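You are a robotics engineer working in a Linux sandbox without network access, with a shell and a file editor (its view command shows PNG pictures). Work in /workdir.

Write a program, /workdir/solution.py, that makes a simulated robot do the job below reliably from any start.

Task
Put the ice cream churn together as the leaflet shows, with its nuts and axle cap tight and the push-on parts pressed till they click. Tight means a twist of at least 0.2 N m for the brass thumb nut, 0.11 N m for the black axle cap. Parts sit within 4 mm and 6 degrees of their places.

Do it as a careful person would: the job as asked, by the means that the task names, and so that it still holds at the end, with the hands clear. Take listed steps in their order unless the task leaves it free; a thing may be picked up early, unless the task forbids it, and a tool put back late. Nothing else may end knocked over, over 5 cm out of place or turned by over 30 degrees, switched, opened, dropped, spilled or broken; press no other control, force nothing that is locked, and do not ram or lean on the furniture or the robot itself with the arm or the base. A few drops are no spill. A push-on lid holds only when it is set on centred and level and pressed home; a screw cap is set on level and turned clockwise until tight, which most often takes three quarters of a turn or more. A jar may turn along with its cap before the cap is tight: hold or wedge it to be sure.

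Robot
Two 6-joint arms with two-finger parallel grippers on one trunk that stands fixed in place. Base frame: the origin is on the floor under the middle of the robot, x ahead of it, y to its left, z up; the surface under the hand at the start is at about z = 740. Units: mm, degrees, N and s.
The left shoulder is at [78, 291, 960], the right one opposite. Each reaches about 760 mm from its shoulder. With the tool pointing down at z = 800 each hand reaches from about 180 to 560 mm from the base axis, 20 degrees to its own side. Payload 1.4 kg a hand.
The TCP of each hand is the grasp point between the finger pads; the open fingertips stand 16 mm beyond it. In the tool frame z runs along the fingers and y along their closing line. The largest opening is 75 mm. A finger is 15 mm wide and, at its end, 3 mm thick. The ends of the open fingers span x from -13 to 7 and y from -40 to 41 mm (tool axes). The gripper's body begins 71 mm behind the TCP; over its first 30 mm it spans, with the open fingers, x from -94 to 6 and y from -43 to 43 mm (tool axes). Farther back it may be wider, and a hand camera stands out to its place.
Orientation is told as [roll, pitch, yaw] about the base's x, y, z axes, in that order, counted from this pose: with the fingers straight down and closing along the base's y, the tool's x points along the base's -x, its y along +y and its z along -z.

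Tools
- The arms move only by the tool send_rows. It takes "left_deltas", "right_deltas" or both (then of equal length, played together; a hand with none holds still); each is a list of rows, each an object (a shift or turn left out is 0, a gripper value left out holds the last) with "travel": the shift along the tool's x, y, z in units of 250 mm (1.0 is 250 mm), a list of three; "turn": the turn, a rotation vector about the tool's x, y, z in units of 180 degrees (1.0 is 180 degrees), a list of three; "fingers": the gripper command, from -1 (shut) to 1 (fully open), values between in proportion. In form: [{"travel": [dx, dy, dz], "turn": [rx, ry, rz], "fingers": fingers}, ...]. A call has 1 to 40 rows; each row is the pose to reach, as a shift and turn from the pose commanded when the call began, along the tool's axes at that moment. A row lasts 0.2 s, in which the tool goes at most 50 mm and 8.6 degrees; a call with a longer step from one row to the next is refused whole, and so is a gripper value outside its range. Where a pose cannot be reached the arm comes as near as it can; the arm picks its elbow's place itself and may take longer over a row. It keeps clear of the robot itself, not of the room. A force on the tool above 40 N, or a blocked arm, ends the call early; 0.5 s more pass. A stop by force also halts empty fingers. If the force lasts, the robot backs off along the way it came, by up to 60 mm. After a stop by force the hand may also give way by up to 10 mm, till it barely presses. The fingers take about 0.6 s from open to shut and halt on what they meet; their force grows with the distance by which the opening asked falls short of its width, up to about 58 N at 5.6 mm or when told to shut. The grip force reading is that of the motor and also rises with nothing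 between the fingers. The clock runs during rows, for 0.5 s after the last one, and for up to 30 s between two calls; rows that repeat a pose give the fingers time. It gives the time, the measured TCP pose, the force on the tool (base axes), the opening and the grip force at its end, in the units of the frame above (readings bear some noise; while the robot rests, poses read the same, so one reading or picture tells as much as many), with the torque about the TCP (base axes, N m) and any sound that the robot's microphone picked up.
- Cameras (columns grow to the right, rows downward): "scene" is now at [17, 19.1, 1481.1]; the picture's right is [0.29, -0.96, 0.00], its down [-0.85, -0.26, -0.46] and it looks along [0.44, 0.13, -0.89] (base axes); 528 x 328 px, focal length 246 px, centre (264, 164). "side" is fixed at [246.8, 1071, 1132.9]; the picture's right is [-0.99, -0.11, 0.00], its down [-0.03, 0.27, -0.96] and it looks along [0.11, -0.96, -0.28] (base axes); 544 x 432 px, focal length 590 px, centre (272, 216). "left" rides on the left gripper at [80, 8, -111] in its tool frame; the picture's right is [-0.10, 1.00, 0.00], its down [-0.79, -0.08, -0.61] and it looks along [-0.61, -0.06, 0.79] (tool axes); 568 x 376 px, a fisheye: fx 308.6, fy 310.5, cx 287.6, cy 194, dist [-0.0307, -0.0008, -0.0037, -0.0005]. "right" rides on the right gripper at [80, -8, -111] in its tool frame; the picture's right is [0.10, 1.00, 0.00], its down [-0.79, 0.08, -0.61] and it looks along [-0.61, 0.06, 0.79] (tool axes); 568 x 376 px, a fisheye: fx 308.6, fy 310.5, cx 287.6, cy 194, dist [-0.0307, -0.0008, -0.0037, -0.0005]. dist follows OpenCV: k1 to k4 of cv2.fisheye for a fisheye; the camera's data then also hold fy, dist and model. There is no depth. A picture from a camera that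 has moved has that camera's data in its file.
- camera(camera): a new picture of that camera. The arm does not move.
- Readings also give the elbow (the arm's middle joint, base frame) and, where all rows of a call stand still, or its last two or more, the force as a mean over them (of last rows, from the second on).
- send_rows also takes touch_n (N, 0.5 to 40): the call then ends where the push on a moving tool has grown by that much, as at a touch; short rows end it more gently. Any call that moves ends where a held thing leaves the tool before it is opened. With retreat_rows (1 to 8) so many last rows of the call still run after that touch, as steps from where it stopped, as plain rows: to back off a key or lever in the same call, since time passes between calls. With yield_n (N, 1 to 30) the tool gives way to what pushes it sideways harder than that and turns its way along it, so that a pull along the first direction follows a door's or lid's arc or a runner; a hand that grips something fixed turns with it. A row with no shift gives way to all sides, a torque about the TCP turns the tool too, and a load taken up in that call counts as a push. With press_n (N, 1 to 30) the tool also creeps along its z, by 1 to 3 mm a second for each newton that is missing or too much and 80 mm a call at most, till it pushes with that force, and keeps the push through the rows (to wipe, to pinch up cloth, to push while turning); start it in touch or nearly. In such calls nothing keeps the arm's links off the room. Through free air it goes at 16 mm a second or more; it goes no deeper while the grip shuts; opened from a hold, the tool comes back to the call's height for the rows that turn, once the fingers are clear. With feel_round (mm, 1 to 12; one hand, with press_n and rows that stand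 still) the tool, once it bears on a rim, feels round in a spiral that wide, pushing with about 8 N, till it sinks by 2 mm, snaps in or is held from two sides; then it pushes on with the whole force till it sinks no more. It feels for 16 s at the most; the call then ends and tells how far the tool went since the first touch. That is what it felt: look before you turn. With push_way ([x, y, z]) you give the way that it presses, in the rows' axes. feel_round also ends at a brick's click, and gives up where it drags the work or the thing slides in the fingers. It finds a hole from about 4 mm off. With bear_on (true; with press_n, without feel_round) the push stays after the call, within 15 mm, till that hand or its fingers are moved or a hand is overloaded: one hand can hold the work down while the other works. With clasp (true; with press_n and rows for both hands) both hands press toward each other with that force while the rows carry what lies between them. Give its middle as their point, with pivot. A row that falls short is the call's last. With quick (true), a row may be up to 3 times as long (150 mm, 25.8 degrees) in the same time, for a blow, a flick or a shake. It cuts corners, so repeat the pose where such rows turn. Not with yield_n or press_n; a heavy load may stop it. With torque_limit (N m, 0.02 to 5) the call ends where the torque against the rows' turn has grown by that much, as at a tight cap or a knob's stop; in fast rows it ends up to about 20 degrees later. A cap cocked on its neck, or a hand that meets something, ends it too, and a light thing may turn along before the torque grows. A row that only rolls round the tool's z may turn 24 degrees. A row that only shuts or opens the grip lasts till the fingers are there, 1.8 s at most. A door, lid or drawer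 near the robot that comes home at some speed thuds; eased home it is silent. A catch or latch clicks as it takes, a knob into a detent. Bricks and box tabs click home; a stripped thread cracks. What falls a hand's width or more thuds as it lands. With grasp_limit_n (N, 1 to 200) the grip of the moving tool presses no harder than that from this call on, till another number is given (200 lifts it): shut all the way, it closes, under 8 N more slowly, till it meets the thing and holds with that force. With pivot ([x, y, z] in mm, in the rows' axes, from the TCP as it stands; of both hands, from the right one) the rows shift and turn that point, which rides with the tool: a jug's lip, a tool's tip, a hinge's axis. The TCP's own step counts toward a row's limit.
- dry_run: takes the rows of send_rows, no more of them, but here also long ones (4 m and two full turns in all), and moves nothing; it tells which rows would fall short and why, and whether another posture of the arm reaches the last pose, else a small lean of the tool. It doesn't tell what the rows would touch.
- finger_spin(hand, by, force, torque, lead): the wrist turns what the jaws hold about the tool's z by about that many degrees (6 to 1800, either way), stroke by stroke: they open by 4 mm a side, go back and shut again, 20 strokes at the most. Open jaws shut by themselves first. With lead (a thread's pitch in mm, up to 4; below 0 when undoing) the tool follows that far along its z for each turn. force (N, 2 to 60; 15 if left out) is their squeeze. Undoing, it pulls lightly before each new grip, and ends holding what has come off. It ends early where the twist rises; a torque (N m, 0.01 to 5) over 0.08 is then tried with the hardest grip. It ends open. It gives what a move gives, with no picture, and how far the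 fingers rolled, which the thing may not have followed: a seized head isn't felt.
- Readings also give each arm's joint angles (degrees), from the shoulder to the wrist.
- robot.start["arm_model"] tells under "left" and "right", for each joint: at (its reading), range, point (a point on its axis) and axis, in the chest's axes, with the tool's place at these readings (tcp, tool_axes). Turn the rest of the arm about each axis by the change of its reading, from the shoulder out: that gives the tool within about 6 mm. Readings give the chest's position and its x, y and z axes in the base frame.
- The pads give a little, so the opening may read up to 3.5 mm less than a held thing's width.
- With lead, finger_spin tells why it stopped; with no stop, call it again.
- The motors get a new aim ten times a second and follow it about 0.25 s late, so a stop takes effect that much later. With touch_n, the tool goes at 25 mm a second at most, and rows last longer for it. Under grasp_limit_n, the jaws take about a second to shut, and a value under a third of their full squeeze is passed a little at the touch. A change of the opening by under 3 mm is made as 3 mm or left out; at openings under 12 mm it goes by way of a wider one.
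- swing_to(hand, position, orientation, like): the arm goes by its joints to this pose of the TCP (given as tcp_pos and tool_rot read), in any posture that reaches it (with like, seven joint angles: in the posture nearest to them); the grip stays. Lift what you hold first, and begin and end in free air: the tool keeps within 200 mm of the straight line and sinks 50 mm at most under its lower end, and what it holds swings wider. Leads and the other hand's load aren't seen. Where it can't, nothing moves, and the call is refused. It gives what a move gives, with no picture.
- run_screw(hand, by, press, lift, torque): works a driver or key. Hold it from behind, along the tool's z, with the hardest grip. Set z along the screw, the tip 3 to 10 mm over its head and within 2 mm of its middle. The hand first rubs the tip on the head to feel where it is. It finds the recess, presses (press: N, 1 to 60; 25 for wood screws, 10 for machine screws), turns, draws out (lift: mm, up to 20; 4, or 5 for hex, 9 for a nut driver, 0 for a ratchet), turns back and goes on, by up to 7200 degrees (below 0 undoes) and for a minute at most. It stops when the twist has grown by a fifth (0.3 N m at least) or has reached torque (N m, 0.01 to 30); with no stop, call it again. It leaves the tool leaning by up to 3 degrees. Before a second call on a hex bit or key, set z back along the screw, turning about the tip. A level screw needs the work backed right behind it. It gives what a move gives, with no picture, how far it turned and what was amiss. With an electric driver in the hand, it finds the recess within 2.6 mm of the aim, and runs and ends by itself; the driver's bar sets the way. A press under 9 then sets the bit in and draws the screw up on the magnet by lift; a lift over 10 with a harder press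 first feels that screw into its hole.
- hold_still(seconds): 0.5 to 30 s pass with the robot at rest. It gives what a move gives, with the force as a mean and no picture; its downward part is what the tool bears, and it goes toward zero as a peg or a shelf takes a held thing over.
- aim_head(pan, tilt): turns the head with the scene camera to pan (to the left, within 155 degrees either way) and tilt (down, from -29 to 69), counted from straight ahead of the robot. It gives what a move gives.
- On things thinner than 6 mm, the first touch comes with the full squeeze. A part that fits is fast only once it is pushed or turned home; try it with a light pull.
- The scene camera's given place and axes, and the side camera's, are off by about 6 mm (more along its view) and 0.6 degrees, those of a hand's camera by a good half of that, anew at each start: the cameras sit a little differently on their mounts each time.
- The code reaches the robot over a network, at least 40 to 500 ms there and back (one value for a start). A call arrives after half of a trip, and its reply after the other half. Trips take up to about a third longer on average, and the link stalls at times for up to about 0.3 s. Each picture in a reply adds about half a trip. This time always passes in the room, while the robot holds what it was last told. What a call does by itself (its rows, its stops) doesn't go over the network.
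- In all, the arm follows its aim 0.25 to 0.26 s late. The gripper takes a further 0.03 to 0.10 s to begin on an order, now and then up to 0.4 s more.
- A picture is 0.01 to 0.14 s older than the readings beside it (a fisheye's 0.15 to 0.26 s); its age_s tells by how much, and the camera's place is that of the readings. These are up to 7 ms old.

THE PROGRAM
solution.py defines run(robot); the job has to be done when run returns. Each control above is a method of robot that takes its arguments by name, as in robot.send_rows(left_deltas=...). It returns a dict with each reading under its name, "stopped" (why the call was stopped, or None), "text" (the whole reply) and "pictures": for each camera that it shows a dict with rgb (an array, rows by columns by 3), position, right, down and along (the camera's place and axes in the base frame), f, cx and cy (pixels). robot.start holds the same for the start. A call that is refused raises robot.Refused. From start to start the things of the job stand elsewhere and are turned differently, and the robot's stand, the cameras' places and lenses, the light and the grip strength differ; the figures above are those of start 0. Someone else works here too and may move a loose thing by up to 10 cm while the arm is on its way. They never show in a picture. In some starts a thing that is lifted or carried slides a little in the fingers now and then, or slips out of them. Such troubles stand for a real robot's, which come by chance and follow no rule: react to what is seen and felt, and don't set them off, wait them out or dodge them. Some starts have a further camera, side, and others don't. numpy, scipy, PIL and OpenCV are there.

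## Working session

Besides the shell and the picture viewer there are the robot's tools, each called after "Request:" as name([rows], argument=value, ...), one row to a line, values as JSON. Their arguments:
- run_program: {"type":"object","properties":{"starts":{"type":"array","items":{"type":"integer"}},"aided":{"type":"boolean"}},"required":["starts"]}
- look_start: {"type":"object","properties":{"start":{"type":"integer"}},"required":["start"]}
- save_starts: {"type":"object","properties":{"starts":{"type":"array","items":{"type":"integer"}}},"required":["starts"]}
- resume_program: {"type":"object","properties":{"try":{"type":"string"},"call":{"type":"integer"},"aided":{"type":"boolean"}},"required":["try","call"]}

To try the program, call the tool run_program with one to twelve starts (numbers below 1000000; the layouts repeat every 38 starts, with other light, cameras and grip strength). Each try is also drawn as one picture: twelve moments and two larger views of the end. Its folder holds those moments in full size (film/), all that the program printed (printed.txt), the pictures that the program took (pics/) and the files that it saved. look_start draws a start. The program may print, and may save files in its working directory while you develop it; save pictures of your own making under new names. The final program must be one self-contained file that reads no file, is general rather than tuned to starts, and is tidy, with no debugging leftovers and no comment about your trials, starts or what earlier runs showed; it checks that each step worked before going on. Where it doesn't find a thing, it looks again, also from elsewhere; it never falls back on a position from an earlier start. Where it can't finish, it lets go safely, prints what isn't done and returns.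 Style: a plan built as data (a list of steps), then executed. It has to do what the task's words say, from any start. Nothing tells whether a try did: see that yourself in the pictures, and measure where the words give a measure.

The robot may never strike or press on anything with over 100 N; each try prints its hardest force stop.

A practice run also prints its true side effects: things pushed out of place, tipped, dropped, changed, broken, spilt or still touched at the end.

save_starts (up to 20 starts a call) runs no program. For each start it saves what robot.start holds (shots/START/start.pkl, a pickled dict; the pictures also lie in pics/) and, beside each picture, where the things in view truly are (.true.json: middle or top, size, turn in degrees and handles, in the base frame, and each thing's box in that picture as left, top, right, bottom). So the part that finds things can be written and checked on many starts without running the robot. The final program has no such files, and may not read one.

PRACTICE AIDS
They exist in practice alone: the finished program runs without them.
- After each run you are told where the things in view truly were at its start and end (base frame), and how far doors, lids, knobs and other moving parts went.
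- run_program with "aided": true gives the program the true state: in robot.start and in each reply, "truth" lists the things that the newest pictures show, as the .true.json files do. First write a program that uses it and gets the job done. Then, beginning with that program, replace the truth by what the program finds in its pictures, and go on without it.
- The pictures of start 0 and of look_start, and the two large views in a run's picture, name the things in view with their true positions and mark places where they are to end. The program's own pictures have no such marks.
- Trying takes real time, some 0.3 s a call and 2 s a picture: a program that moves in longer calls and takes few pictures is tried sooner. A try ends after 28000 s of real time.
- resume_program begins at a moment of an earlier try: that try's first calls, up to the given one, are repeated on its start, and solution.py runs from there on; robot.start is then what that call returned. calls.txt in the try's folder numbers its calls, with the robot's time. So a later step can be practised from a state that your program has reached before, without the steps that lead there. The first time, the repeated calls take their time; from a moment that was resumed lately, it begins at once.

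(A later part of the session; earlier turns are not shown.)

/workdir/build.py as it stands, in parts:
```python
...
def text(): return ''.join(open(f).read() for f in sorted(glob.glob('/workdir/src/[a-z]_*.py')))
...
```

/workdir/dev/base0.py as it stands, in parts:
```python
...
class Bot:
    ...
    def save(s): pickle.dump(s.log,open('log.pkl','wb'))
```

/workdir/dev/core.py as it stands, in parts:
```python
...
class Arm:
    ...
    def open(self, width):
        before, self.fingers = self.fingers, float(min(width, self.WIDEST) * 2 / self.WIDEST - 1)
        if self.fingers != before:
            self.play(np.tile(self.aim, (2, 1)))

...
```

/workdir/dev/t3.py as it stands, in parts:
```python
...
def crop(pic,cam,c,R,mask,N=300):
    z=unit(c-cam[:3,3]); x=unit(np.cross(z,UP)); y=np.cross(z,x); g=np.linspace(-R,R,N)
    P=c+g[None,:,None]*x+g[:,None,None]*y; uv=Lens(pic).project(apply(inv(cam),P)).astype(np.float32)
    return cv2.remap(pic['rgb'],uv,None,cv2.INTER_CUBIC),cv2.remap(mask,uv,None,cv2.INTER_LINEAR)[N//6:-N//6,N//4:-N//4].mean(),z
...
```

Request:
run_program(starts=[236,237,238,239,240,241,242,243,244,245,246,247], aided=false)

```text
start 236: the program ran to its end; ended at 2415 s after 1199 calls; force stops 0; side effects: none; picture: runs/053_start236/film.png
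truly, at the start (base frame, mm): wooden churn pail middle [494.0, 108.0, 815.0], turned 178.0 degrees; cream can middle [724.0, 468.0, 790.0], turned -33.0 degrees; white dasher middle [577.0, 276.0, 810.0], turned -96.0 degrees; can lid middle [472.0, 422.0, 759.0], turned -81.0 degrees; green gear bridge middle [381.0, 408.0, 780.0], turned -81.0 degrees; large yellow gear middle [443.0, -121.0, 762.0], turned -49.0 degrees; brass thumb nut middle [376.0, -146.0, 755.0], turned -81.0 degrees; brass thumb nut middle [386.0, -210.0, 755.0], turned -81.0 degrees; small orange gear middle [365.0, -281.0, 753.0], turned 134.0 degrees; clear gear cover middle [469.0, -233.0, 757.0], turned -81.0 degrees; green crank middle [532.0, -144.0, 760.0], turned 9.0 degrees; black axle cap middle [550.0, -249.0, 756.0], turned -81.0 degrees; red crank grip middle [691.0, -113.0, 751.0], turned -9.0 degrees; blue gear board middle [486.0, -198.0, 745.0], turned -81.0 degrees; grey can board middle [480.0, 424.0, 747.0], turned -81.0 degrees
truly, at the end (base frame, mm): wooden churn pail middle [374.0, 120.0, 815.0], turned -118.0 degrees; cream can middle [375.0, 121.0, 800.0], turned -33.0 degrees; white dasher middle [375.0, 120.0, 823.0], turned -118.0 degrees; can lid middle [374.0, 120.0, 855.0], turned -174.0 degrees; green gear bridge middle [374.0, 121.0, 895.0], turned 61.0 degrees; large yellow gear middle [391.0, 152.0, 896.0], turned -1.0 degrees; brass thumb nut middle [331.0, 41.0, 885.0], turned -48.0 degrees; brass thumb nut middle [417.0, 199.0, 885.0], turned 13.0 degrees; small orange gear middle [375.0, 120.0, 887.0], turned -24.0 degrees; clear gear cover middle [384.0, 140.0, 888.0], turned 62.0 degrees; green crank middle [416.0, 138.0, 910.0], turned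 61.0 degrees; black axle cap middle [391.0, 152.0, 919.0], turned -15.0 degrees; red crank grip middle [444.0, 122.0, 927.0], turned 112.0 degrees; grey can board middle [480.0, 424.0, 747.0], turned -81.0 degrees
can: the left arm was stopped: stopped in row 5 (left hand): the held thing left the tool; the commanded pose is now the measured one
grip: no clear way was found
grip: no clear way was found
grip: the fingers did not get to the grip
The churn is put together.

start 237: the program ran to its end; ended at 2036 s after 1007 calls; force stops 0; side effects: none; picture: runs/053_start237/film.png
truly, at the start (base frame, mm): wooden churn pail middle [540.0, 97.0, 815.0], turned -66.0 degrees; cream can middle [600.0, 459.0, 798.0], turned -99.0 degrees; white dasher middle [581.0, 341.0, 817.0], turned -99.0 degrees; can lid middle [494.0, 415.0, 759.0], turned -99.0 degrees; green gear bridge middle [365.0, 479.0, 777.0], turned -116.0 degrees; large yellow gear middle [449.0, -169.0, 762.0], turned -88.0 degrees; brass thumb nut middle [353.0, -136.0, 755.0], turned -10.0 degrees; brass thumb nut middle [348.0, -307.0, 755.0], turned -61.0 degrees; small orange gear middle [394.0, -181.0, 753.0], turned -83.0 degrees; clear gear cover middle [454.0, -268.0, 757.0], turned -88.0 degrees; green crank middle [529.0, -188.0, 760.0], turned 2.0 degrees; black axle cap middle [516.0, -295.0, 756.0], turned -12.0 degrees; red crank grip middle [594.0, -282.0, 760.0], turned 126.0 degrees; blue gear board middle [476.0, -236.0, 745.0], turned -88.0 degrees; grey can board middle [501.0, 414.0, 747.0], turned -99.0 degrees
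truly, at the end (base frame, mm): wooden churn pail middle [380.0, 31.0, 815.0], turned -66.0 degrees; cream can middle [381.0, 32.0, 800.0], turned -175.0 degrees; white dasher middle [380.0, 31.0, 823.0], turned -141.0 degrees; can lid middle [380.0, 31.0, 855.0], turned -135.0 degrees; green gear bridge middle [379.0, 31.0, 895.0], turned 114.0 degrees; large yellow gear middle [364.0, 64.0, 896.0], turned 126.0 degrees; brass thumb nut middle [343.0, 113.0, 885.0], turned -128.0 degrees; brass thumb nut middle [417.0, -51.0, 885.0], turned -139.0 degrees; small orange gear middle [380.0, 31.0, 887.0], turned -131.0 degrees; clear gear cover middle [370.0, 51.0, 888.0], turned 114.0 degrees; green crank middle [391.0, 76.0, 910.0], turned 114.0 degrees; black axle cap middle [364.0, 64.0, 919.0], turned 52.0 degrees; red crank grip middle [420.0, 89.0, 927.0], turned -86.0 degrees; grey can board middle [501.0, 414.0, 747.0], turned -99.0 degrees; blue gear board middle [476.0, -236.0, 745.0], turned -88.0 degrees
The churn is put together.

start 238: the program ran to its end; ended at 1920 s after 1004 calls; force stops 0; side effects: none; picture: runs/053_start238/film.png
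truly, at the start (base frame, mm): wooden churn pail middle [484.0, 45.0, 815.0], turned -40.0 degrees; cream can middle [485.0, 445.0, 798.0], turned -90.0 degrees; white dasher middle [583.0, 443.0, 809.0], turned 92.0 degrees; can lid middle [329.0, 394.0, 759.0], turned 31.0 degrees; green gear bridge middle [264.0, 72.0, 765.0], turned 123.0 degrees; large yellow gear middle [386.0, -132.0, 762.0], turned 9.0 degrees; brass thumb nut middle [250.0, -94.0, 750.0], turned 99.0 degrees; brass thumb nut middle [295.0, -220.0, 755.0], turned -90.0 degrees; small orange gear middle [282.0, -318.0, 753.0], turned 19.0 degrees; clear gear cover middle [373.0, -256.0, 757.0], turned -90.0 degrees; green crank middle [450.0, -178.0, 760.0], turned 0.0 degrees; black axle cap middle [449.0, -262.0, 756.0], turned -45.0 degrees; red crank grip middle [584.0, -176.0, 752.0], turned -89.0 degrees; blue gear board middle [395.0, -225.0, 745.0], turned -90.0 degrees; grey can board middle [395.0, 385.0, 747.0], turned -90.0 degrees
truly, at the end (base frame, mm): wooden churn pail middle [456.0, 39.0, 815.0], turned 17.0 degrees; cream can middle [455.0, 39.0, 800.0], turned -128.0 degrees; white dasher middle [454.0, 39.0, 823.0], turned 46.0 degrees; can lid middle [456.0, 39.0, 855.0], turned 6.0 degrees; green gear bridge middle [455.0, 39.0, 895.0], turned -163.0 degrees; large yellow gear middle [421.0, 29.0, 896.0], turned -11.0 degrees; brass thumb nut middle [541.0, 66.0, 885.0], turned -93.0 degrees; brass thumb nut middle [370.0, 12.0, 885.0], turned 24.0 degrees; small orange gear middle [454.0, 39.0, 887.0], turned 23.0 degrees; clear gear cover middle [434.0, 33.0, 888.0], turned -163.0 degrees; green crank middle [411.0, 56.0, 910.0], turned -161.0 degrees; black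 axle cap middle [421.0, 29.0, 919.0], turned -29.0 degrees; red crank grip middle [401.0, 86.0, 927.0], turned -170.0 degrees; grey can board middle [395.0, 385.0, 747.0], turned -90.0 degrees; blue gear board middle [395.0, -225.0, 745.0], turned -90.0 degrees
The churn is put together.

start 239: the program ran to its end; ended at 1996 s after 965 calls; force stops 0; side effects: none; picture: runs/053_start239/film.png
truly, at the start (base frame, mm): wooden churn pail middle [409.0, 38.0, 815.0], turned 31.0 degrees; cream can middle [545.0, 472.0, 798.0], turned -80.0 degrees; white dasher middle [530.0, 227.0, 809.0], turned -87.0 degrees; can lid middle [459.0, 396.0, 759.0], turned -80.0 degrees; green gear bridge middle [346.0, 366.0, 780.0], turned 100.0 degrees; large yellow gear middle [398.0, -158.0, 762.0], turned -89.0 degrees; brass thumb nut middle [471.0, -329.0, 755.0], turned -20.0 degrees; brass thumb nut middle [291.0, -213.0, 755.0], turned 90.0 degrees; small orange gear middle [344.0, -322.0, 753.0], turned -111.0 degrees; clear gear cover middle [402.0, -257.0, 757.0], turned -89.0 degrees; green crank middle [478.0, -179.0, 760.0], turned 1.0 degrees; black axle cap middle [332.0, -265.0, 756.0], turned -163.0 degrees; red crank grip middle [613.0, -56.0, 751.0], turned 12.0 degrees; blue gear board middle [424.0, -226.0, 745.0], turned -89.0 degrees
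truly, at the end (base frame, mm): wooden churn pail middle [408.0, 39.0, 815.0], turned 31.0 degrees; cream can middle [407.0, 38.0, 800.0], turned -103.0 degrees; white dasher middle [406.0, 38.0, 823.0], turned -105.0 degrees; can lid middle [406.0, 38.0, 855.0], turned -150.0 degrees; green gear bridge middle [408.0, 38.0, 895.0], turned -149.0 degrees; large yellow gear middle [377.0, 19.0, 896.0], turned -88.0 degrees; brass thumb nut middle [330.0, -7.0, 885.0], turned -4.0 degrees; brass thumb nut middle [485.0, 85.0, 885.0], turned 108.0 degrees; small orange gear middle [406.0, 38.0, 887.0], turned -98.0 degrees; clear gear cover middle [389.0, 27.0, 888.0], turned -149.0 degrees; green crank middle [362.0, 44.0, 910.0], turned -150.0 degrees; black axle cap middle [377.0, 19.0, 919.0], turned 53.0 degrees; red crank grip middle [346.0, 72.0, 927.0], turned 140.0 degrees; grey can board middle [467.0, 398.0, 747.0], turned -80.0 degrees; blue gear board middle [424.0, -226.0, 745.0], turned -89.0 degrees
The churn is put together.

start 240: the program ran to its end; ended at 1835 s after 996 calls; force stops 0; side effects: none; picture: runs/053_start240/film.png
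truly, at the start (base frame, mm): wooden churn pail middle [526.0, 42.0, 815.0], turned -49.0 degrees; cream can middle [515.0, 391.0, 798.0], turned -88.0 degrees; white dasher middle [656.0, 286.0, 809.0], turned -105.0 degrees; can lid middle [419.0, 328.0, 759.0], turned -88.0 degrees; green gear bridge middle [327.0, 325.0, 780.0], turned -88.0 degrees; large yellow gear middle [366.0, -202.0, 762.0], turned 169.0 degrees; brass thumb nut middle [285.0, -254.0, 750.0], turned 159.0 degrees; brass thumb nut middle [401.0, -350.0, 755.0], turned -138.0 degrees; small orange gear middle [358.0, -299.0, 753.0], turned 165.0 degrees; clear gear cover middle [498.0, -360.0, 757.0], turned -179.0 degrees; green crank middle [500.0, -228.0, 760.0], turned 0.0 degrees; black axle cap middle [573.0, -372.0, 756.0], turned -13.0 degrees; red crank grip middle [648.0, -167.0, 751.0], turned 103.0 degrees; grey can board middle [427.0, 328.0, 747.0], turned -88.0 degrees; blue gear board middle [445.0, -275.0, 745.0], turned -90.0 degrees
truly, at the end (base frame, mm): wooden churn pail middle [372.0, -7.0, 815.0], turned -52.0 degrees; cream can middle [371.0, -6.0, 800.0], turned -128.0 degrees; white dasher middle [371.0, -7.0, 823.0], turned -127.0 degrees; can lid middle [371.0, -6.0, 855.0], turned -137.0 degrees; green gear bridge middle [370.0, -7.0, 895.0], turned 128.0 degrees; large yellow gear middle [348.0, 22.0, 896.0], turned -164.0 degrees; brass thumb nut middle [428.0, -77.0, 885.0], turned 80.0 degrees; brass thumb nut middle [316.0, 64.0, 885.0], turned 83.0 degrees; small orange gear middle [371.0, -7.0, 887.0], turned -55.0 degrees; clear gear cover middle [357.0, 11.0, 888.0], turned 128.0 degrees; green crank middle [370.0, 40.0, 910.0], turned 130.0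 degrees; black axle cap middle [348.0, 22.0, 919.0], turned 135.0 degrees; red crank grip middle [395.0, 61.0, 927.0], turned -166.0 degrees; grey can board middle [427.0, 328.0, 747.0], turned -88.0 degrees; blue gear board middle [445.0, -275.0, 745.0], turned -90.0 degrees
The churn is put together.

start 241: the program ran to its end; ended at 3343 s after 1640 calls; force stops 0; side effects: none; picture: runs/053_start241/film.png
truly, at the start (base frame, mm): wooden churn pail middle [497.0, 196.0, 815.0], turned 142.0 degrees; cream can middle [551.0, 578.0, 798.0], turned -84.0 degrees; white dasher middle [564.0, 459.0, 817.0], turned -84.0 degrees; can lid middle [460.0, 508.0, 759.0], turned -84.0 degrees; green gear bridge middle [317.0, 535.0, 776.0], turned 70.0 degrees; large yellow gear middle [424.0, -49.0, 762.0], turned -93.0 degrees; brass thumb nut middle [285.0, -100.0, 750.0], turned -45.0 degrees; brass thumb nut middle [346.0, -108.0, 755.0], turned -93.0 degrees; small orange gear middle [342.0, -31.0, 753.0], turned -48.0 degrees; clear gear cover middle [422.0, -148.0, 757.0], turned -93.0 degrees; green crank middle [503.0, -51.0, 760.0], turned 30.0 degrees; black axle cap middle [494.0, -193.0, 756.0], turned 50.0 degrees; red crank grip middle [543.0, -216.0, 760.0], turned 105.0 degrees; grey can board middle [468.0, 508.0, 747.0], turned -84.0 degrees; blue gear board middle [446.0, -118.0, 745.0], turned -93.0 degrees
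truly, at the end (base frame, mm): wooden churn pail middle [333.0, 98.0, 815.0], turned 76.0 degrees; cream can middle [334.0, 98.0, 800.0], turned 157.0 degrees; white dasher middle [334.0, 98.0, 823.0], turned -149.0 degrees; can lid middle [333.0, 98.0, 855.0], turned -53.0 degrees; green gear bridge middle [332.0, 98.0, 895.0], turned -104.0 degrees; large yellow gear middle [323.0, 63.0, 896.0], turned 128.0 degrees; brass thumb nut middle [311.0, 10.0, 885.0], turned 113.0 degrees; brass thumb nut middle [355.0, 185.0, 885.0], turned 80.0 degrees; small orange gear middle [334.0, 98.0, 887.0], turned 159.0 degrees; clear gear cover middle [327.0, 76.0, 888.0], turned -104.0 degrees; green crank middle [295.0, 69.0, 910.0], turned -104.0 degrees; black axle cap middle [144.0, 151.0, 54.0], turned -4.0 degrees; red crank grip middle [541.0, -217.0, 760.0], turned -172.0 degrees; grey can board middle [468.0, 508.0, 747.0], turned -84.0 degrees
cap: the fingers missed the cap
cap: the cap is nowhere to be seen
cap: the cap is nowhere to be seen
cap: the cap is nowhere to be seen
cap: the cap is nowhere to be seen
cap: no hand can take the cap to its place
Stopped: the cap could not be fitted. Not done: cap, grip.

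start 242: the program ran to its end; ended at 2025 s after 1015 calls; force stops 0; side effects: none; picture: runs/053_start242/film.png
truly, at the start (base frame, mm): wooden churn pail middle [411.0, 243.0, 815.0], turned 21.0 degrees; cream can middle [568.0, 558.0, 798.0], turned -111.0 degrees; white dasher middle [533.0, 428.0, 817.0], turned 110.0 degrees; can lid middle [455.0, 537.0, 759.0], turned -111.0 degrees; green gear bridge middle [369.0, 570.0, 780.0], turned -111.0 degrees; large yellow gear middle [415.0, -37.0, 762.0], turned -77.0 degrees; brass thumb nut middle [341.0, -4.0, 755.0], turned 29.0 degrees; brass thumb nut middle [327.0, -130.0, 755.0], turned -116.0 degrees; small orange gear middle [483.0, -192.0, 753.0], turned -145.0 degrees; clear gear cover middle [408.0, -131.0, 757.0], turned -83.0 degrees; green crank middle [475.0, -45.0, 760.0], turned 7.0 degrees; black axle cap middle [473.0, -117.0, 756.0], turned -92.0 degrees; red crank grip middle [628.0, -4.0, 752.0], turned 23.0 degrees; blue gear board middle [426.0, -98.0, 745.0], turned -83.0 degrees; grey can board middle [462.0, 535.0, 747.0], turned -111.0 degrees
truly, at the end (base frame, mm): wooden churn pail middle [315.0, 176.0, 815.0], turned 58.0 degrees; cream can middle [314.0, 176.0, 800.0], turned -86.0 degrees; white dasher middle [314.0, 176.0, 823.0], turned 44.0 degrees; can lid middle [314.0, 177.0, 855.0], turned -166.0 degrees; green gear bridge middle [315.0, 178.0, 895.0], turned -122.0 degrees; large yellow gear middle [296.0, 147.0, 896.0], turned -57.0 degrees; brass thumb nut middle [267.0, 100.0, 885.0], turned -23.0 degrees; brass thumb nut middle [363.0, 253.0, 885.0], turned -107.0 degrees; small orange gear middle [314.0, 176.0, 887.0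], turned -172.0 degrees; clear gear cover middle [303.0, 159.0, 888.0], turned -123.0 degrees; green crank middle [271.0, 162.0, 910.0], turned -121.0 degrees; black axle cap middle [296.0, 147.0, 919.0], turned 151.0 degrees; red crank grip middle [243.0, 179.0, 927.0], turned -124.0 degrees; grey can board middle [462.0, 534.0, 747.0], turned -111.0 degrees
dasher: the dasher has slipped
The churn is put together.

start 243: the program ran to its end; ended at 2067 s after 1094 calls; force stops 0; side effects: none; picture: runs/053_start243/film.png
truly, at the start (base frame, mm): wooden churn pail middle [568.0, 203.0, 815.0], turned 123.0 degrees; cream can middle [726.0, 524.0, 795.0], turned 120.0 degrees; white dasher middle [606.0, 414.0, 817.0], turned -97.0 degrees; can lid middle [487.0, 410.0, 759.0], turned -178.0 degrees; green gear bridge middle [379.0, 374.0, 775.0], turned 82.0 degrees; large yellow gear middle [471.0, -69.0, 762.0], turned -98.0 degrees; brass thumb nut middle [361.0, -134.0, 755.0], turned 155.0 degrees; brass thumb nut middle [367.0, -185.0, 755.0], turned 74.0 degrees; small orange gear middle [545.0, -188.0, 753.0], turned 130.0 degrees; clear gear cover middle [461.0, -168.0, 757.0], turned -98.0 degrees; green crank middle [547.0, -102.0, 760.0], turned -8.0 degrees; black axle cap middle [574.0, -249.0, 756.0], turned 56.0 degrees; red crank grip middle [702.0, -130.0, 751.0], turned -28.0 degrees; blue gear board middle [487.0, -140.0, 745.0], turned -98.0 degrees
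truly, at the end (base frame, mm): wooden churn pail middle [383.0, 72.0, 815.0], turned 59.0 degrees; cream can middle [383.0, 72.0, 800.0], turned 74.0 degrees; white dasher middle [383.0, 72.0, 823.0], turned -132.0 degrees; can lid middle [382.0, 73.0, 855.0], turned -46.0 degrees; green gear bridge middle [383.0, 73.0, 895.0], turned 59.0 degrees; large yellow gear middle [401.0, 104.0, 896.0], turned 140.0 degrees; brass thumb nut middle [430.0, 149.0, 885.0], turned 12.0 degrees; brass thumb nut middle [337.0, -5.0, 885.0], turned -71.0 degrees; small orange gear middle [383.0, 72.0, 887.0], turned 20.0 degrees; clear gear cover middle [394.0, 92.0, 888.0], turned 59.0 degrees; green crank middle [426.0, 89.0, 910.0], turned 59.0 degrees; black axle cap middle [401.0, 104.0, 919.0], turned 60.0 degrees; red crank grip middle [454.0, 73.0, 927.0], turned -90.0 degrees; grey can board middle [524.0, 484.0, 747.0], turned -97.0 degrees
can: the can has moved
The churn is put together.

start 244: the program ran to its end; ended at 1879 s after 955 calls; force stops 0; side effects: none; picture: runs/053_start244/film.png
truly, at the start (base frame, mm): wooden churn pail middle [516.0, 54.0, 815.0], turned 175.0 degrees; cream can middle [607.0, 399.0, 798.0], turned -100.0 degrees; white dasher middle [587.0, 281.0, 817.0], turned -100.0 degrees; can lid middle [500.0, 356.0, 759.0], turned -100.0 degrees; green gear bridge middle [410.0, 372.0, 780.0], turned -100.0 degrees; large yellow gear middle [462.0, -217.0, 762.0], turned -84.0 degrees; brass thumb nut middle [379.0, -256.0, 755.0], turned 149.0 degrees; brass thumb nut middle [514.0, -387.0, 755.0], turned -167.0 degrees; small orange gear middle [401.0, -357.0, 753.0], turned -84.0 degrees; clear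 gear cover middle [475.0, -315.0, 757.0], turned -84.0 degrees; green crank middle [540.0, -207.0, 760.0], turned 147.0 degrees; black axle cap middle [543.0, -280.0, 756.0], turned -142.0 degrees; red crank grip middle [592.0, -338.0, 760.0], turned 28.0 degrees; blue gear board middle [494.0, -282.0, 745.0], turned -84.0 degrees; grey can board middle [508.0, 355.0, 747.0], turned -100.0 degrees
truly, at the end (base frame, mm): wooden churn pail middle [414.0, 37.0, 815.0], turned -166.0 degrees; cream can middle [413.0, 38.0, 800.0], turned -167.0 degrees; white dasher middle [413.0, 37.0, 823.0], turned -136.0 degrees; can lid middle [412.0, 37.0, 855.0], turned -156.0 degrees; green gear bridge middle [413.0, 38.0, 895.0], turned -166.0 degrees; large yellow gear middle [377.0, 29.0, 896.0], turned -31.0 degrees; brass thumb nut middle [326.0, 16.0, 885.0], turned -1.0 degrees; brass thumb nut middle [501.0, 58.0, 885.0], turned 168.0 degrees; small orange gear middle [413.0, 37.0, 887.0], turned -55.0 degrees; clear gear cover middle [391.0, 33.0, 888.0], turned -167.0 degrees; green crank middle [371.0, 58.0, 910.0], turned -168.0 degrees; black axle cap middle [378.0, 29.0, 919.0], turned -68.0 degrees; red crank grip middle [364.0, 89.0, 927.0], turned 155.0 degrees; grey can board middle [508.0, 355.0, 747.0], turned -100.0 degrees; blue gear board middle [494.0, -281.0, 745.0], turned -84.0 degrees
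The churn is put together.

start 245: the program ran to its end; ended at 2349 s after 1201 calls; force stops 0; side effects: none; picture: runs/053_start245/film.png
truly, at the start (base frame, mm): wooden churn pail middle [500.0, 61.0, 815.0], turned -142.0 degrees; cream can middle [619.0, 439.0, 798.0], turned -91.0 degrees; white dasher middle [618.0, 319.0, 817.0], turned -91.0 degrees; can lid middle [520.0, 381.0, 759.0], turned -91.0 degrees; green gear bridge middle [394.0, 455.0, 778.0], turned -111.0 degrees; large yellow gear middle [452.0, -150.0, 762.0], turned -91.0 degrees; brass thumb nut middle [385.0, -154.0, 755.0], turned 180.0 degrees; brass thumb nut middle [368.0, -254.0, 755.0], turned 154.0 degrees; small orange gear middle [378.0, -300.0, 753.0], turned -150.0 degrees; clear gear cover middle [454.0, -249.0, 757.0], turned -91.0 degrees; green crank middle [532.0, -173.0, 760.0], turned -1.0 degrees; black axle cap middle [510.0, -302.0, 756.0], turned 92.0 degrees; red crank grip middle [594.0, -301.0, 760.0], turned -36.0 degrees; grey can board middle [528.0, 380.0, 747.0], turned -91.0 degrees; blue gear board middle [476.0, -218.0, 745.0], turned -91.0 degrees
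truly, at the end (base frame, mm): wooden churn pail middle [488.0, 30.0, 815.0], turned -142.0 degrees; cream can middle [487.0, 31.0, 800.0], turned -136.0 degrees; white dasher middle [487.0, 32.0, 823.0], turned -126.0 degrees; can lid middle [487.0, 32.0, 855.0], turned 80.0 degrees; green gear bridge middle [488.0, 31.0, 895.0], turned 38.0 degrees; large yellow gear middle [516.0, 53.0, 896.0], turned -67.0 degrees; brass thumb nut middle [559.0, 85.0, 885.0], turned 172.0 degrees; brass thumb nut middle [417.0, -25.0, 885.0], turned 122.0 degrees; small orange gear middle [487.0, 32.0, 887.0], turned 102.0 degrees; clear gear cover middle [505.0, 45.0, 888.0], turned 37.0 degrees; green crank middle [535.0, 31.0, 910.0], turned 41.0 degrees; black axle cap middle [516.0, 53.0, 919.0], turned 169.0 degrees; red crank grip middle [556.0, 7.0, 927.0], turned -78.0 degrees; grey can board middle [528.0, 380.0, 747.0], turned -91.0 degrees; blue gear board middle [476.0, -218.0, 745.0], turned -91.0 degrees
nut: the fingers missed the nut
nut: the left arm was stopped: stopped in row 1 (left hand): the held thing left the tool; the commanded pose is now the measured one
The churn is put together.

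start 246: the program ran to its end; ended at 2067 s after 1056 calls; force stops 0; side effects: none; picture: runs/053_start246/film.png
truly, at the start (base frame, mm): wooden churn pail middle [583.0, 34.0, 815.0], turned 173.0 degrees; cream can middle [598.0, 409.0, 798.0], turned -106.0 degrees; white dasher middle [673.0, 251.0, 809.0], turned 171.0 degrees; can lid middle [531.0, 292.0, 759.0], turned 138.0 degrees; green gear bridge middle [437.0, 414.0, 778.0], turned -104.0 degrees; large yellow gear middle [529.0, -234.0, 762.0], turned -89.0 degrees; brass thumb nut middle [337.0, -236.0, 755.0], turned -97.0 degrees; brass thumb nut middle [424.0, -163.0, 755.0], turned -27.0 degrees; small orange gear middle [356.0, -154.0, 753.0], turned 117.0 degrees; clear gear cover middle [447.0, -259.0, 757.0], turned -96.0 degrees; green crank middle [538.0, -166.0, 760.0], turned -106.0 degrees; black axle cap middle [363.0, -306.0, 756.0], turned 46.0 degrees; red crank grip middle [602.0, -274.0, 761.0], turned -152.0 degrees; grey can board middle [495.0, 376.0, 747.0], turned -106.0 degrees; blue gear board middle [473.0, -230.0, 745.0], turned -96.0 degrees
truly, at the end (base frame, mm): wooden churn pail middle [392.0, 2.0, 815.0], turned 169.0 degrees; cream can middle [391.0, 3.0, 800.0], turned -139.0 degrees; white dasher middle [391.0, 1.0, 823.0], turned 168.0 degrees; can lid middle [390.0, 2.0, 855.0], turned 102.0 degrees; green gear bridge middle [391.0, 3.0, 895.0], turned 169.0 degrees; large yellow gear middle [356.0, 10.0, 896.0], turned -42.0 degrees; brass thumb nut middle [480.0, -15.0, 885.0], turned -168.0 degrees; brass thumb nut middle [303.0, 19.0, 885.0], turned 172.0 degrees; small orange gear middle [391.0, 1.0, 887.0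], turned 83.0 degrees; clear gear cover middle [369.0, 7.0, 888.0], turned 169.0 degrees; green crank middle [360.0, 38.0, 910.0], turned 171.0 degrees; black axle cap middle [355.0, 10.0, 919.0], turned 133.0 degrees; red crank grip middle [365.0, 70.0, 927.0], turned -169.0 degrees; grey can board middle [495.0, 376.0, 747.0], turned -106.0 degrees; blue gear board middle [473.0, -230.0, 745.0], turned -96.0 degrees
The churn is put together.

start 247: the program ran to its end; ended at 1809 s after 1009 calls; force stops 0; side effects: none; picture: runs/053_start247/film.png
truly, at the start (base frame, mm): wooden churn pail middle [460.0, 51.0, 815.0], turned 53.0 degrees; cream can middle [595.0, 397.0, 798.0], turned -87.0 degrees; white dasher middle [601.0, 258.0, 817.0], turned -87.0 degrees; can lid middle [471.0, 353.0, 759.0], turned 1.0 degrees; green gear bridge middle [343.0, 345.0, 772.0], turned -92.0 degrees; large yellow gear middle [377.0, -229.0, 762.0], turned -81.0 degrees; brass thumb nut middle [304.0, -235.0, 755.0], turned 133.0 degrees; brass thumb nut middle [315.0, -313.0, 755.0], turned 180.0 degrees; small orange gear middle [307.0, -383.0, 753.0], turned -33.0 degrees; clear gear cover middle [402.0, -328.0, 757.0], turned -94.0 degrees; green crank middle [484.0, -255.0, 760.0], turned -4.0 degrees; black axle cap middle [470.0, -336.0, 756.0], turned 92.0 degrees; red crank grip middle [551.0, -122.0, 751.0], turned -43.0 degrees; blue gear board middle [426.0, -298.0, 745.0], turned -94.0 degrees; grey can board middle [508.0, 332.0, 747.0], turned -87.0 degrees
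truly, at the end (base frame, mm): wooden churn pail middle [381.0, 22.0, 815.0], turned 53.0 degrees; cream can middle [380.0, 22.0, 800.0], turned -138.0 degrees; white dasher middle [381.0, 22.0, 823.0], turned -113.0 degrees; can lid middle [380.0, 23.0, 855.0], turned -32.0 degrees; green gear bridge middle [380.0, 22.0, 895.0], turned 53.0 degrees; large yellow gear middle [402.0, 50.0, 896.0], turned -98.0 degrees; brass thumb nut middle [436.0, 93.0, 885.0], turned 170.0 degrees; brass thumb nut middle [327.0, -50.0, 885.0], turned 140.0 degrees; small orange gear middle [381.0, 22.0, 887.0], turned -33.0 degrees; clear gear cover middle [394.0, 39.0, 888.0], turned 53.0 degrees; green crank middle [425.0, 33.0, 910.0], turned 53.0 degrees; black axle cap middle [402.0, 51.0, 919.0], turned 98.0 degrees; red crank grip middle [450.0, 13.0, 927.0], turned -99.0 degrees; blue gear board middle [426.0, -298.0, 745.0], turned -94.0 degrees; grey can board middle [508.0, 332.0, 747.0], turned -87.0 degrees
The churn is put together.
```

```bash
cd /workdir && cat > dev/sheet.py <<'EOF'
import sys,glob
from PIL import Image,ImageDraw
run=sys.argv[1].replace('_','_start'); d='/workdir/runs/'+run
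fs=sorted(glob.glob(d+'/pics/*.png'),key=lambda f:int(f.split('/')[-1].split('_')[0]))
fs=[f for f in fs if int(f.split('/')[-1].split('_')[0])>0]
cams=[l.split()[:2] for l in open(d+'/calls.txt') if 'camera' in l]
if len(sys.argv)==2:
    print(len(fs),len(cams)); last=0
    print(' '.join('%s%s'%(c[0],f.split('_')[-1][0]) for f,c in zip(fs,cams) if int(c[0])>300))
else:
    a,b=map(int,sys.argv[2:4]); S=[(f,c) for f,c in zip(fs,cams) if a<=int(c[0])<=b][:9]
    im=Image.new('RGB',(3*426,((len(S)+2)//3)*282))
    for i,(f,c) in enumerate(S):
        p=Image.open(f).crop((142,70,426,258)).resize((426,282),Image.LANCZOS); ImageDraw.Draw(p).text((3,3),' '.join(c),fill='yellow'); im.paste(p,(i%3*426,i//3*282))
    im.save('/workdir/v/a.png')
EOF
python3 dev/sheet.py 053_241; python3 dev/sheet.py 048_220; python3 dev/sheet.py 053_245
```

```text
524 524
301l 305l 312l 322l 328l 366l 403l 436l 438l 440l 443r 445r 447r 450r 454r 458r 468r 479r 487l 525l 564l 596l 598l 600l 602l 605l 607l 610l 615l 620l 629l 638l 640l 642l 646r 648r 650r 653r 658r 663r 672r 679r 685r 687r 689r 691r 693r 695r 697r 701r 704r 714r 724r 727r 729r 732r 734r 736r 739r 743r 748r 757r 767r 769r 771r 774r 776r 778r 782r 788r 791r 801r 810r 821r 829l 839l 841l 843l 845l 847l 849l 851l 853l 855l 857l 859l 861l 864l 866l 868l 870l 872l 875l 877l 879l 881l 883l 885l 887l 889l 892r 894r 896r 898r 900r 902r 904r 906r 908r 910r 912r 914r 916r 923r 926r 928r 931l 933l 935l 937l 939l 941l 943l 945l 947l 950l 952l 954l 956l 958l 961l 963l 965l 967l 969l 971l 973l 975l 978r 980r 982r 984r 986r 988r 990r 992r 994r 996r 998r 1000r 1002r 1006r 1009r 1011r 1014l 1016l 1018l 1020l 1022l 1024l 1026l 1028l 1030l 1033l 1035l 1037l 1039l 1041l 1044l 1046l 1048l 1050l 1052l 1054l 1056l 1058l 1061r 1063r 1065r 1067r 1069r 1071r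 1073r 1076r 1078r 1080r 1082r 1084r 1086r 1090r 1092r 1094r 1097l 1099l 1101l 1103l 1105l 1107l 1109l 1111l 1113l 1116l 1118l 1120l 1122l 1124l 1127l 1129l 1131l 1133l 1135l 1137l 1139l 1141l 1144r 1146r 1148r 1150r 1152r 1154r 1156r 1159r 1161r 1163r 1165r 1167r 1169r 1173r 1175r 1177r 1181l 1183l 1185l 1187l 1189l 1191l 1193l 1196l 1198l 1201l 1203l 1205l 1207l 1209l 1212l 1214l 1216l 1218l 1220l 1222l 1224l 1226l 1229r 1231r 1233r 1235r 1237r 1239r 1241r 1244r 1246r 1248r 1250r 1252r 1254r 1258l 1261l 1264l 1266l 1268l 1270l 1272l 1274l 1276l 1279l 1281l 1283l 1285l 1287l 1290l 1292l 1294l 1296l 1298l 1300l 1302l 1304l 1307r 1309r 1311r 1313r 1315r 1317r 1319r 1322r 1324r 1326r 1328r 1330r 1332r 1335l 1337l 1339l 1341l 1343l 1345l 1347l 1349l 1351l 1354l 1356l 1358l 1360l 1362l 1365l 1367l 1369l 1371l 1373l 1375l 1377l 1379l 1382r 1384r 1386r 1388r 1390r 1392r 1394r 1397r 1399r 1401r 1403r 1405r 1407r 1411l 1413l 1415l 1417l 1419l 1422l 1424l 1426l 1428l 1431l 1433l 1435l 1437l 1439l 1442l 1444l 1446l 1448l 1450l 1452l 1454l 1456l 1459r 1461r 1463r 1465r 1467r 1469r 1471r 1474r 1476r 1478r 1480r 1482r 1484r 1487l 1489l 1491l 1493l 1496l 1499l 1502l 1504l 1507l 1510l 1512l 1514l 1516l 1518l 1521l 1523l 1525l 1527l 1529l 1531l 1533l 1535l 1538r 1540r 1542r 1544r 1546r 1548r 1550r 1553r 1555r 1557r 1559r 1561r 1563r 1566l 1568l 1570l 1572l 1574l 1576l 1578l 1580l 1583l 1585l 1587l 1589l 1591l 1593l 1596l 1598l 1600l 1602l 1604l 1606l 1608l 1610l 1613r 1615r 1617r 1619r 1621r 1623r 1625r 1627r 1629r 1631r 1633r 1635r 1637r
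245 245
302l 304l 306l 309l 317l 320l 330l 341l 347l 386l 424l 459l 461l 463l 466l 468l 470l 473l 478l 481l 489l 499l 506l 545l 584l 616l 618l 620l 622l 624l 626l 629l 637l 640l 648l 657l 659l 661l 663l 665l 667l 671l 676l 680l 689l 697l 703l 706l 708l 710l 712l 714l 716l 722l 725l 735l 746l 748l 750l 752l 754l 756l 759l 763l 766l 775l 785l 787l 789l 791l 794l 796l 799l 803l 806l 816l 827l 834l 845l 854l 865l 876l 884l 891l 897l 905l 907l 909l 911l 913l 915l 917l 919l 921l 923l 925l 927l 930l 932l 934l 936l 938l 941l 943l 945l 947l 949l 951l 953l 955l 958r 960r 962r 964r 966r 968r 970r 972r 974r 976r 978r 980r 982r 985l 987l 989l 992l 996l 1000l 1008l 1010l 1012l 1015l 1020l 1025l 1035l 1045l 1056l 1068l 1081l 1095l 1109l 1115l 1153l 1197l 1199l 1201l 1203l 1205l 1207l 1210l 1215l 1218l 1226l 1229l 1231l 1234l 1240l 1245l 1254l 1260l 1269l 1271l 1273l
234 234
308l 310l 312l 315l 318l 320l 322l 324l 326l 329l 331l 333l 335l 337l 340l 342l 344l 346l 348l 350l 352l 354l 357r 359r 361r 363r 365r 367r 369r 371r 373r 375r 377r 379r 381r 385l 387l 389l 392l 396l 399l 409l 420l 426l 455l 484l 513l 525l 527l 529l 532l 570l 589l 591l 594l 597r 599r 601r 604r 608r 611r 620r 630r 637r 676r 715r 748r 750r 752r 754r 756r 758r 762r 768r 773r 782r 790r 792r 794r 799l 802l 805l 808l 812l 815l 820l 827l 833l 835l 837l 840r 842r 844r 846r 851r 855r 866r 875r 885r 888r 890r 892r 894r 896r 899r 905r 908r 917l 919l 921l 924l 930l 933l 942l 952l 962l 964l 966l 971r 973r 975r 978r 982r 986r 996r 1007r 1017r 1024l 1053l 1082l 1118l 1120l 1123l 1127r 1129r 1131r 1134r 1141r 1145r 1154l 1156l 1159l 1162l 1167l 1170l 1179l 1184l 1195l 1198l 1200l
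```

```bash
cd /workdir && python3 dev/sheet.py 053_241 782 843; sed -n 808,840p runs/053_start241/calls.txt | tr '\n' ';'
```

```text
808 1676.4 s send_rows;809 1678.4 s send_rows;810 1678.7 s camera;811 1680.5 s send_rows;812 1682.6 s send_rows;813 1687.2 s send_rows;814 1689.8 s send_rows;815 1691.6 s send_rows;816 1693.7 s send_rows;817 1695.3 s send_rows;818 1698.5 s send_rows;819 1700.3 s send_rows;820 1702.1 s send_rows;821 1702.4 s camera;822 1704.2 s send_rows;823 1705.6 s send_rows;824 1707.5 s send_rows;825 1712.7 s send_rows;826 1715.1 s send_rows;827 1717.1 s send_rows;828 1720.5 s send_rows;829 1720.8 s camera;830 1722.9 s send_rows;831 1725.6 s send_rows;832 1727.6 s send_rows;833 1731.8 s send_rows;834 1733.0 s send_rows;835 1734.5 s send_rows;836 1736.7 s send_rows;837 1738.4 s send_rows;838 1740.6 s send_rows;839 1741.0 s camera;840 1744.9 s send_rows;
```

View /workdir/v/a.png

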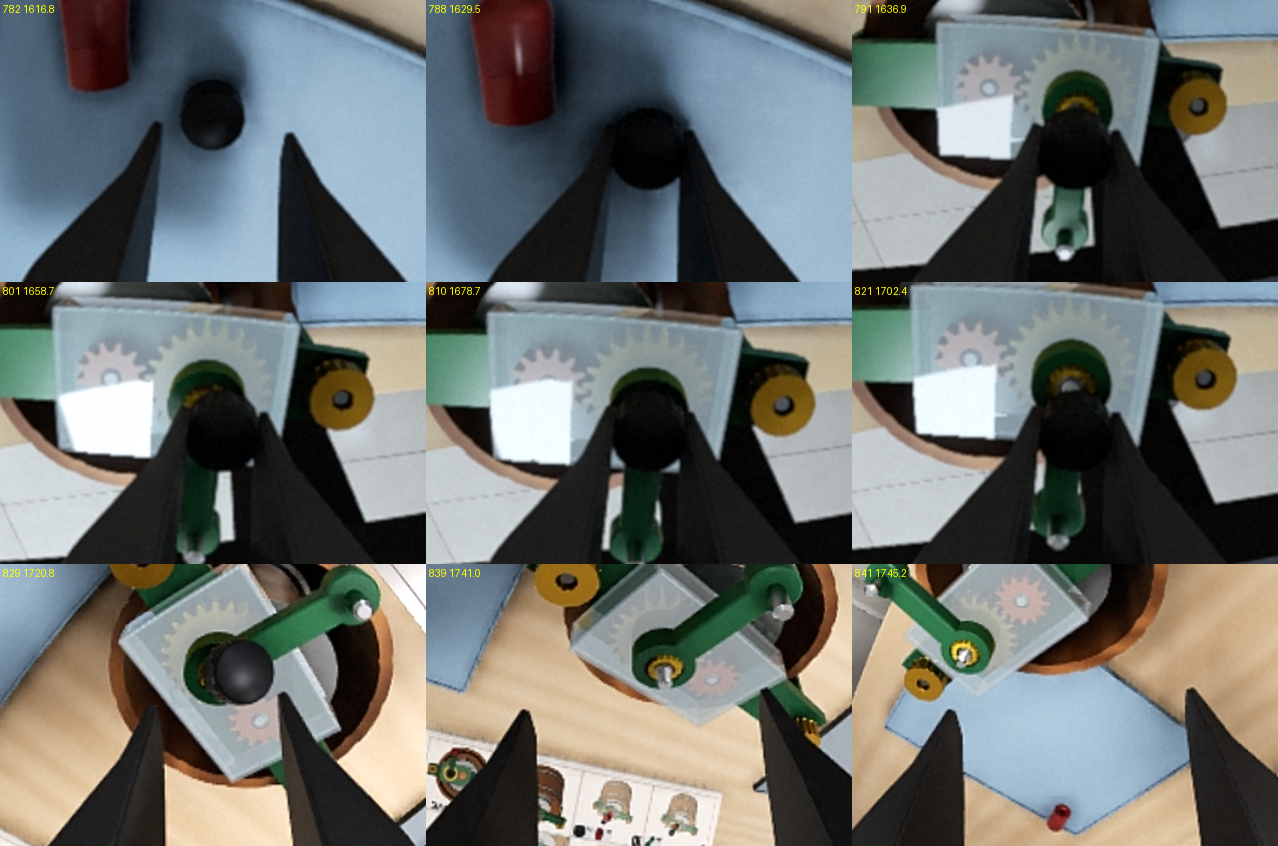

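```bash
cd /workdir && python3 dev/sheet.py 048_220 827 905 && cp v/a.png v/b.png; python3 dev/sheet.py 053_245 396 529; cat src/e_fit.py | sed -n 1,60p;  sed -n 84,170p src/e_fit.py
```

```text
# ---------------------------------------------------------------- fitting shapes to pictures

# How far a thing may be off where it is expected: shifts along and turns about x, y and z.
LOOSE = (8, 8, 5, 5, 5, 30)
SEATED = (2, 2, 0.7, 0.3, 0.3, 2)
IN_HAND = (1.5, 0.3, 1.5, 1.5, 3, 2)
FIXED = (0.01,) * 6


def carry(t):
    """Matrix that tells a small shift and turn of the frame `t` in the frame around it."""
    r = t[:3, :3]
    return np.block([[r, np.radians(np.cross(origin(t), r.T).T)], [0 * r, r]])


def edge_offsets(view, pixels, normals, reach):
    """How far from each pixel the picture has an edge, along the normal, and how strong that is."""
    steps = np.arange(-reach - 1, reach + 1.01, 0.5)
    across = pixels[:, None] + steps[:, None] * normals[:, None]
    along = (normals[:, ::-1] * [-1.2, 1.2])[:, None]
    strips = sample(view.smooth, np.array([across - along, across, across + along])).astype(np.float32)
    rise = norm((strips[:, :, 2:] - strips[:, :, :-2]).mean(0))
    slant = norm(strips[2] - strips[0])[:, 2:-2] / 2.4
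    before, peak, after, steps = rise[:, :-2], rise[:, 1:-1], rise[:, 2:], steps[2:-2]
    crest = (peak > before) & (peak >= after) & (peak > 4 + slant)
    merit = np.sqrt(peak) * np.exp(-1.4 * (steps / reach) ** 2) * crest
    best = np.arange(len(pixels)), merit.argmax(1)
    shift = (before - after)[best] / np.minimum((before - 2 * peak + after)[best], -1e-6) / 4
    return np.where(merit[best] > 0, [steps[best[1]] + shift, peak[best]], 0)


def edge_terms(view, placed, points, directions, reach, masked=True):
    """For edge points of a thing that is `placed` in the camera's frame: how each moves with the
    thing, how far it is off the picture's edge (px), and how much it counts."""
    p = apply(placed, points)
    seen = sample(view.clear, view.project(p)) >= masked
    pixels = view.project(p[seen])
    slopes = (view.project(p[seen, None] + 0.01 * placed[:3, :3].T) - pixels[:, None]) / 0.01
    normals = unit((directions[seen, :, None] * slopes).sum(1))[:, ::-1] * [-1, 1]
    slopes = dot(slopes, normals[:, None])
    offsets, strength = edge_offsets(view, pixels, normals, reach)
    scale = 0.15 + 0.25 * reach
    weights = strength ** 2 / (strength ** 2 + 100) / (scale ** 2 + offsets ** 2)
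    return np.c_[slopes, np.radians(np.cross(points[seen], slopes))], offsets, weights


def calibrate_mount(arm, views):
    """Finds where the fingers truly stand before their camera."""
    points, directions = finger_shape(views[0].opening).edges.transpose(1, 0, 2)
    mount = arm.calibration.mount
    for reach in (24, 16, 10, 6, 4, 2, 2, 1.5):
        terms = [edge_terms(view, inv(mount), points, directions, reach, masked=False) for view in views]
        slopes, offsets, weights = map(np.concatenate, zip(*terms))
        normal = slopes.T * weights @ slopes + np.diag([0, 0, 0, 50, 50, 50])
        mount = twist(-np.linalg.solve(normal, slopes.T * weights @ offsets)) @ mount
    arm.calibration = Calibration(arm.side, mount)


    def expect(self, place, spread, frame=np.eye(4)):
        """Tells the fits where it should be, and how far it may stray in a frame that is fixed to it."""
        self.expected, self.spread, self.frame = place, np.array(spread, float), frame

    def expect_at_rest(self, spread):
        """Expects it flat on the table or on a board, if it nearly is."""
        up = self.pose[2, :3]
        flat = np.sign(up[2]) * UP if abs(up[2]) > 0.7 else unit(up * [1, 1, 0])
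        place = self.pose @ pose(self.shape.centre, turn(np.degrees(np.cross(flat, up)))) @ pose(-self.shape.centre)
        foot = apply(place, self.shape.hull)[:, 2].min() if flat[2] < 1 else place[2, 3]
        drop = min(TABLE - foot, BOARD - foot, key=abs)
        if angle(up, flat) * self.shape.radius < 100 and abs(drop) < 6:
            self.expect(at(z=drop) @ place, (8, 8, spread, spread, spread, 30), pose(rotation=place[:3, :3].T))
        else:
            self.expect(self.pose, LOOSE)

    def distance(self, points):
        return self.shape.distance(apply(inv(self.pose), points))

    def seen_from(self, view):
        if not self.holder:
            return inv(view.camera) @ self.pose
        return inv(view.arm.calibration.mount) @ pose(self.farther * self.ray) @ self.pose

    def visible(self, view, others):
        """Points and directions of its edges that the view may show."""
        placed = self.seen_from(view)
        middle = apply(placed, self.shape.centre)
        if self.holder not in (None, view.arm) or middle[2] + self.shape.radius < 0.55 * norm(middle) \
                or norm(middle) > 450 + 2 * self.shape.radius:
            return np.zeros((2, 0, 3))
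        edges = self.shape.outline(origin(inv(placed)))
        for other in others:
            if other is not self and other.holder in (None, view.arm) and other.kind != "cover":
                there = other.seen_from(view)
                centre = apply(there, other.shape.centre)
                spans = other.shape.radius / norm(centre) + self.shape.radius / norm(middle)
                if np.radians(angle(centre, middle)) < 1.2 * spans:
                    edges = edges[:, ~other.shape.hides(apply(inv(there) @ placed, edges[0]), origin(inv(there)))]
        return edges


def adjust(views, things, reaches, others=(), arms=(), steady=False):
    """Fits the things, and the calibration of `arms`, to the edges in the views. Each round looks
    for edges within its reach (px). Leaves in `match` the share of each thing's edges that were seen."""
    first_arm, first_view = 6 * len(things), 6 * len(things) + 18 * len(arms)
    size = first_view + 6 * len(views)
    for reach in reaches:
        normal, pull, tally = np.zeros((size, size)), np.zeros(size), np.zeros((len(things), 2))

        def add(rows, slopes, offsets, weights):
            normal[:] += rows.T @ (slopes.T * weights @ slopes) @ rows
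            pull[:] += rows.T @ (slopes.T * weights @ offsets)

        for i, thing in enumerate(things):
            off = untwist(inv(thing.pose @ thing.frame) @ thing.expected @ thing.frame)
            add(np.eye(6, size, 6 * i), carry(inv(thing.frame)), off, 1 / (thing.spread ** 2 + off ** 2 / 6))
        for i, arm in enumerate(arms):
            add(np.eye(18, size, first_arm + 18 * i), np.eye(18),
                Calibration.USUAL - arm.calibration.errors, Calibration.SPREAD ** -2)
        moves = np.concatenate([np.zeros((len(views), 6, first_arm)), *[camera_slopes(arm, views) for arm in arms],
                                np.eye(6 * len(views)).reshape(len(views), 6, -1)], -1)
        for j, view in enumerate(views):
            add(np.eye(6, size, first_view + 6 * j), np.eye(6), -view.nudge, view.scatter ** -2)
            for i, thing in enumerate(things):
                placed = thing.seen_from(view)
                slopes, offsets, weights = edge_terms(view, placed, *thing.visible(view, others), reach)
                if len(offsets):
                    rows = np.eye(6, size, 6 * i) - (0 if thing.holder else carry(inv(placed)) @ moves[j])
                    add(rows, slopes, offsets, weights / (1 + len(offsets) / 150))
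                    tally[i] += (weights * (0.15 + 0.25 * reach) ** 2).sum(), len(offsets)
        step, free = np.zeros(size), first_view if steady else size
        step[:free] = np.linalg.solve(normal[:free, :free], pull[:free])
        for thing, change, (hits, count) in zip(things, step[:first_arm].reshape(-1, 6), tally):
            thing.pose, thing.match, thing.sightings = thing.pose @ twist(change), hits / (count + 10), count
        for arm, change in zip(arms, step[first_arm:first_view].reshape(-1, 18)):
            arm.calibration = arm.calibration.changed(change)
        for view, change in zip(views, step[first_view:].reshape(-1, 6)):
            if not steady:
                view.place(view.nudge + change)
```

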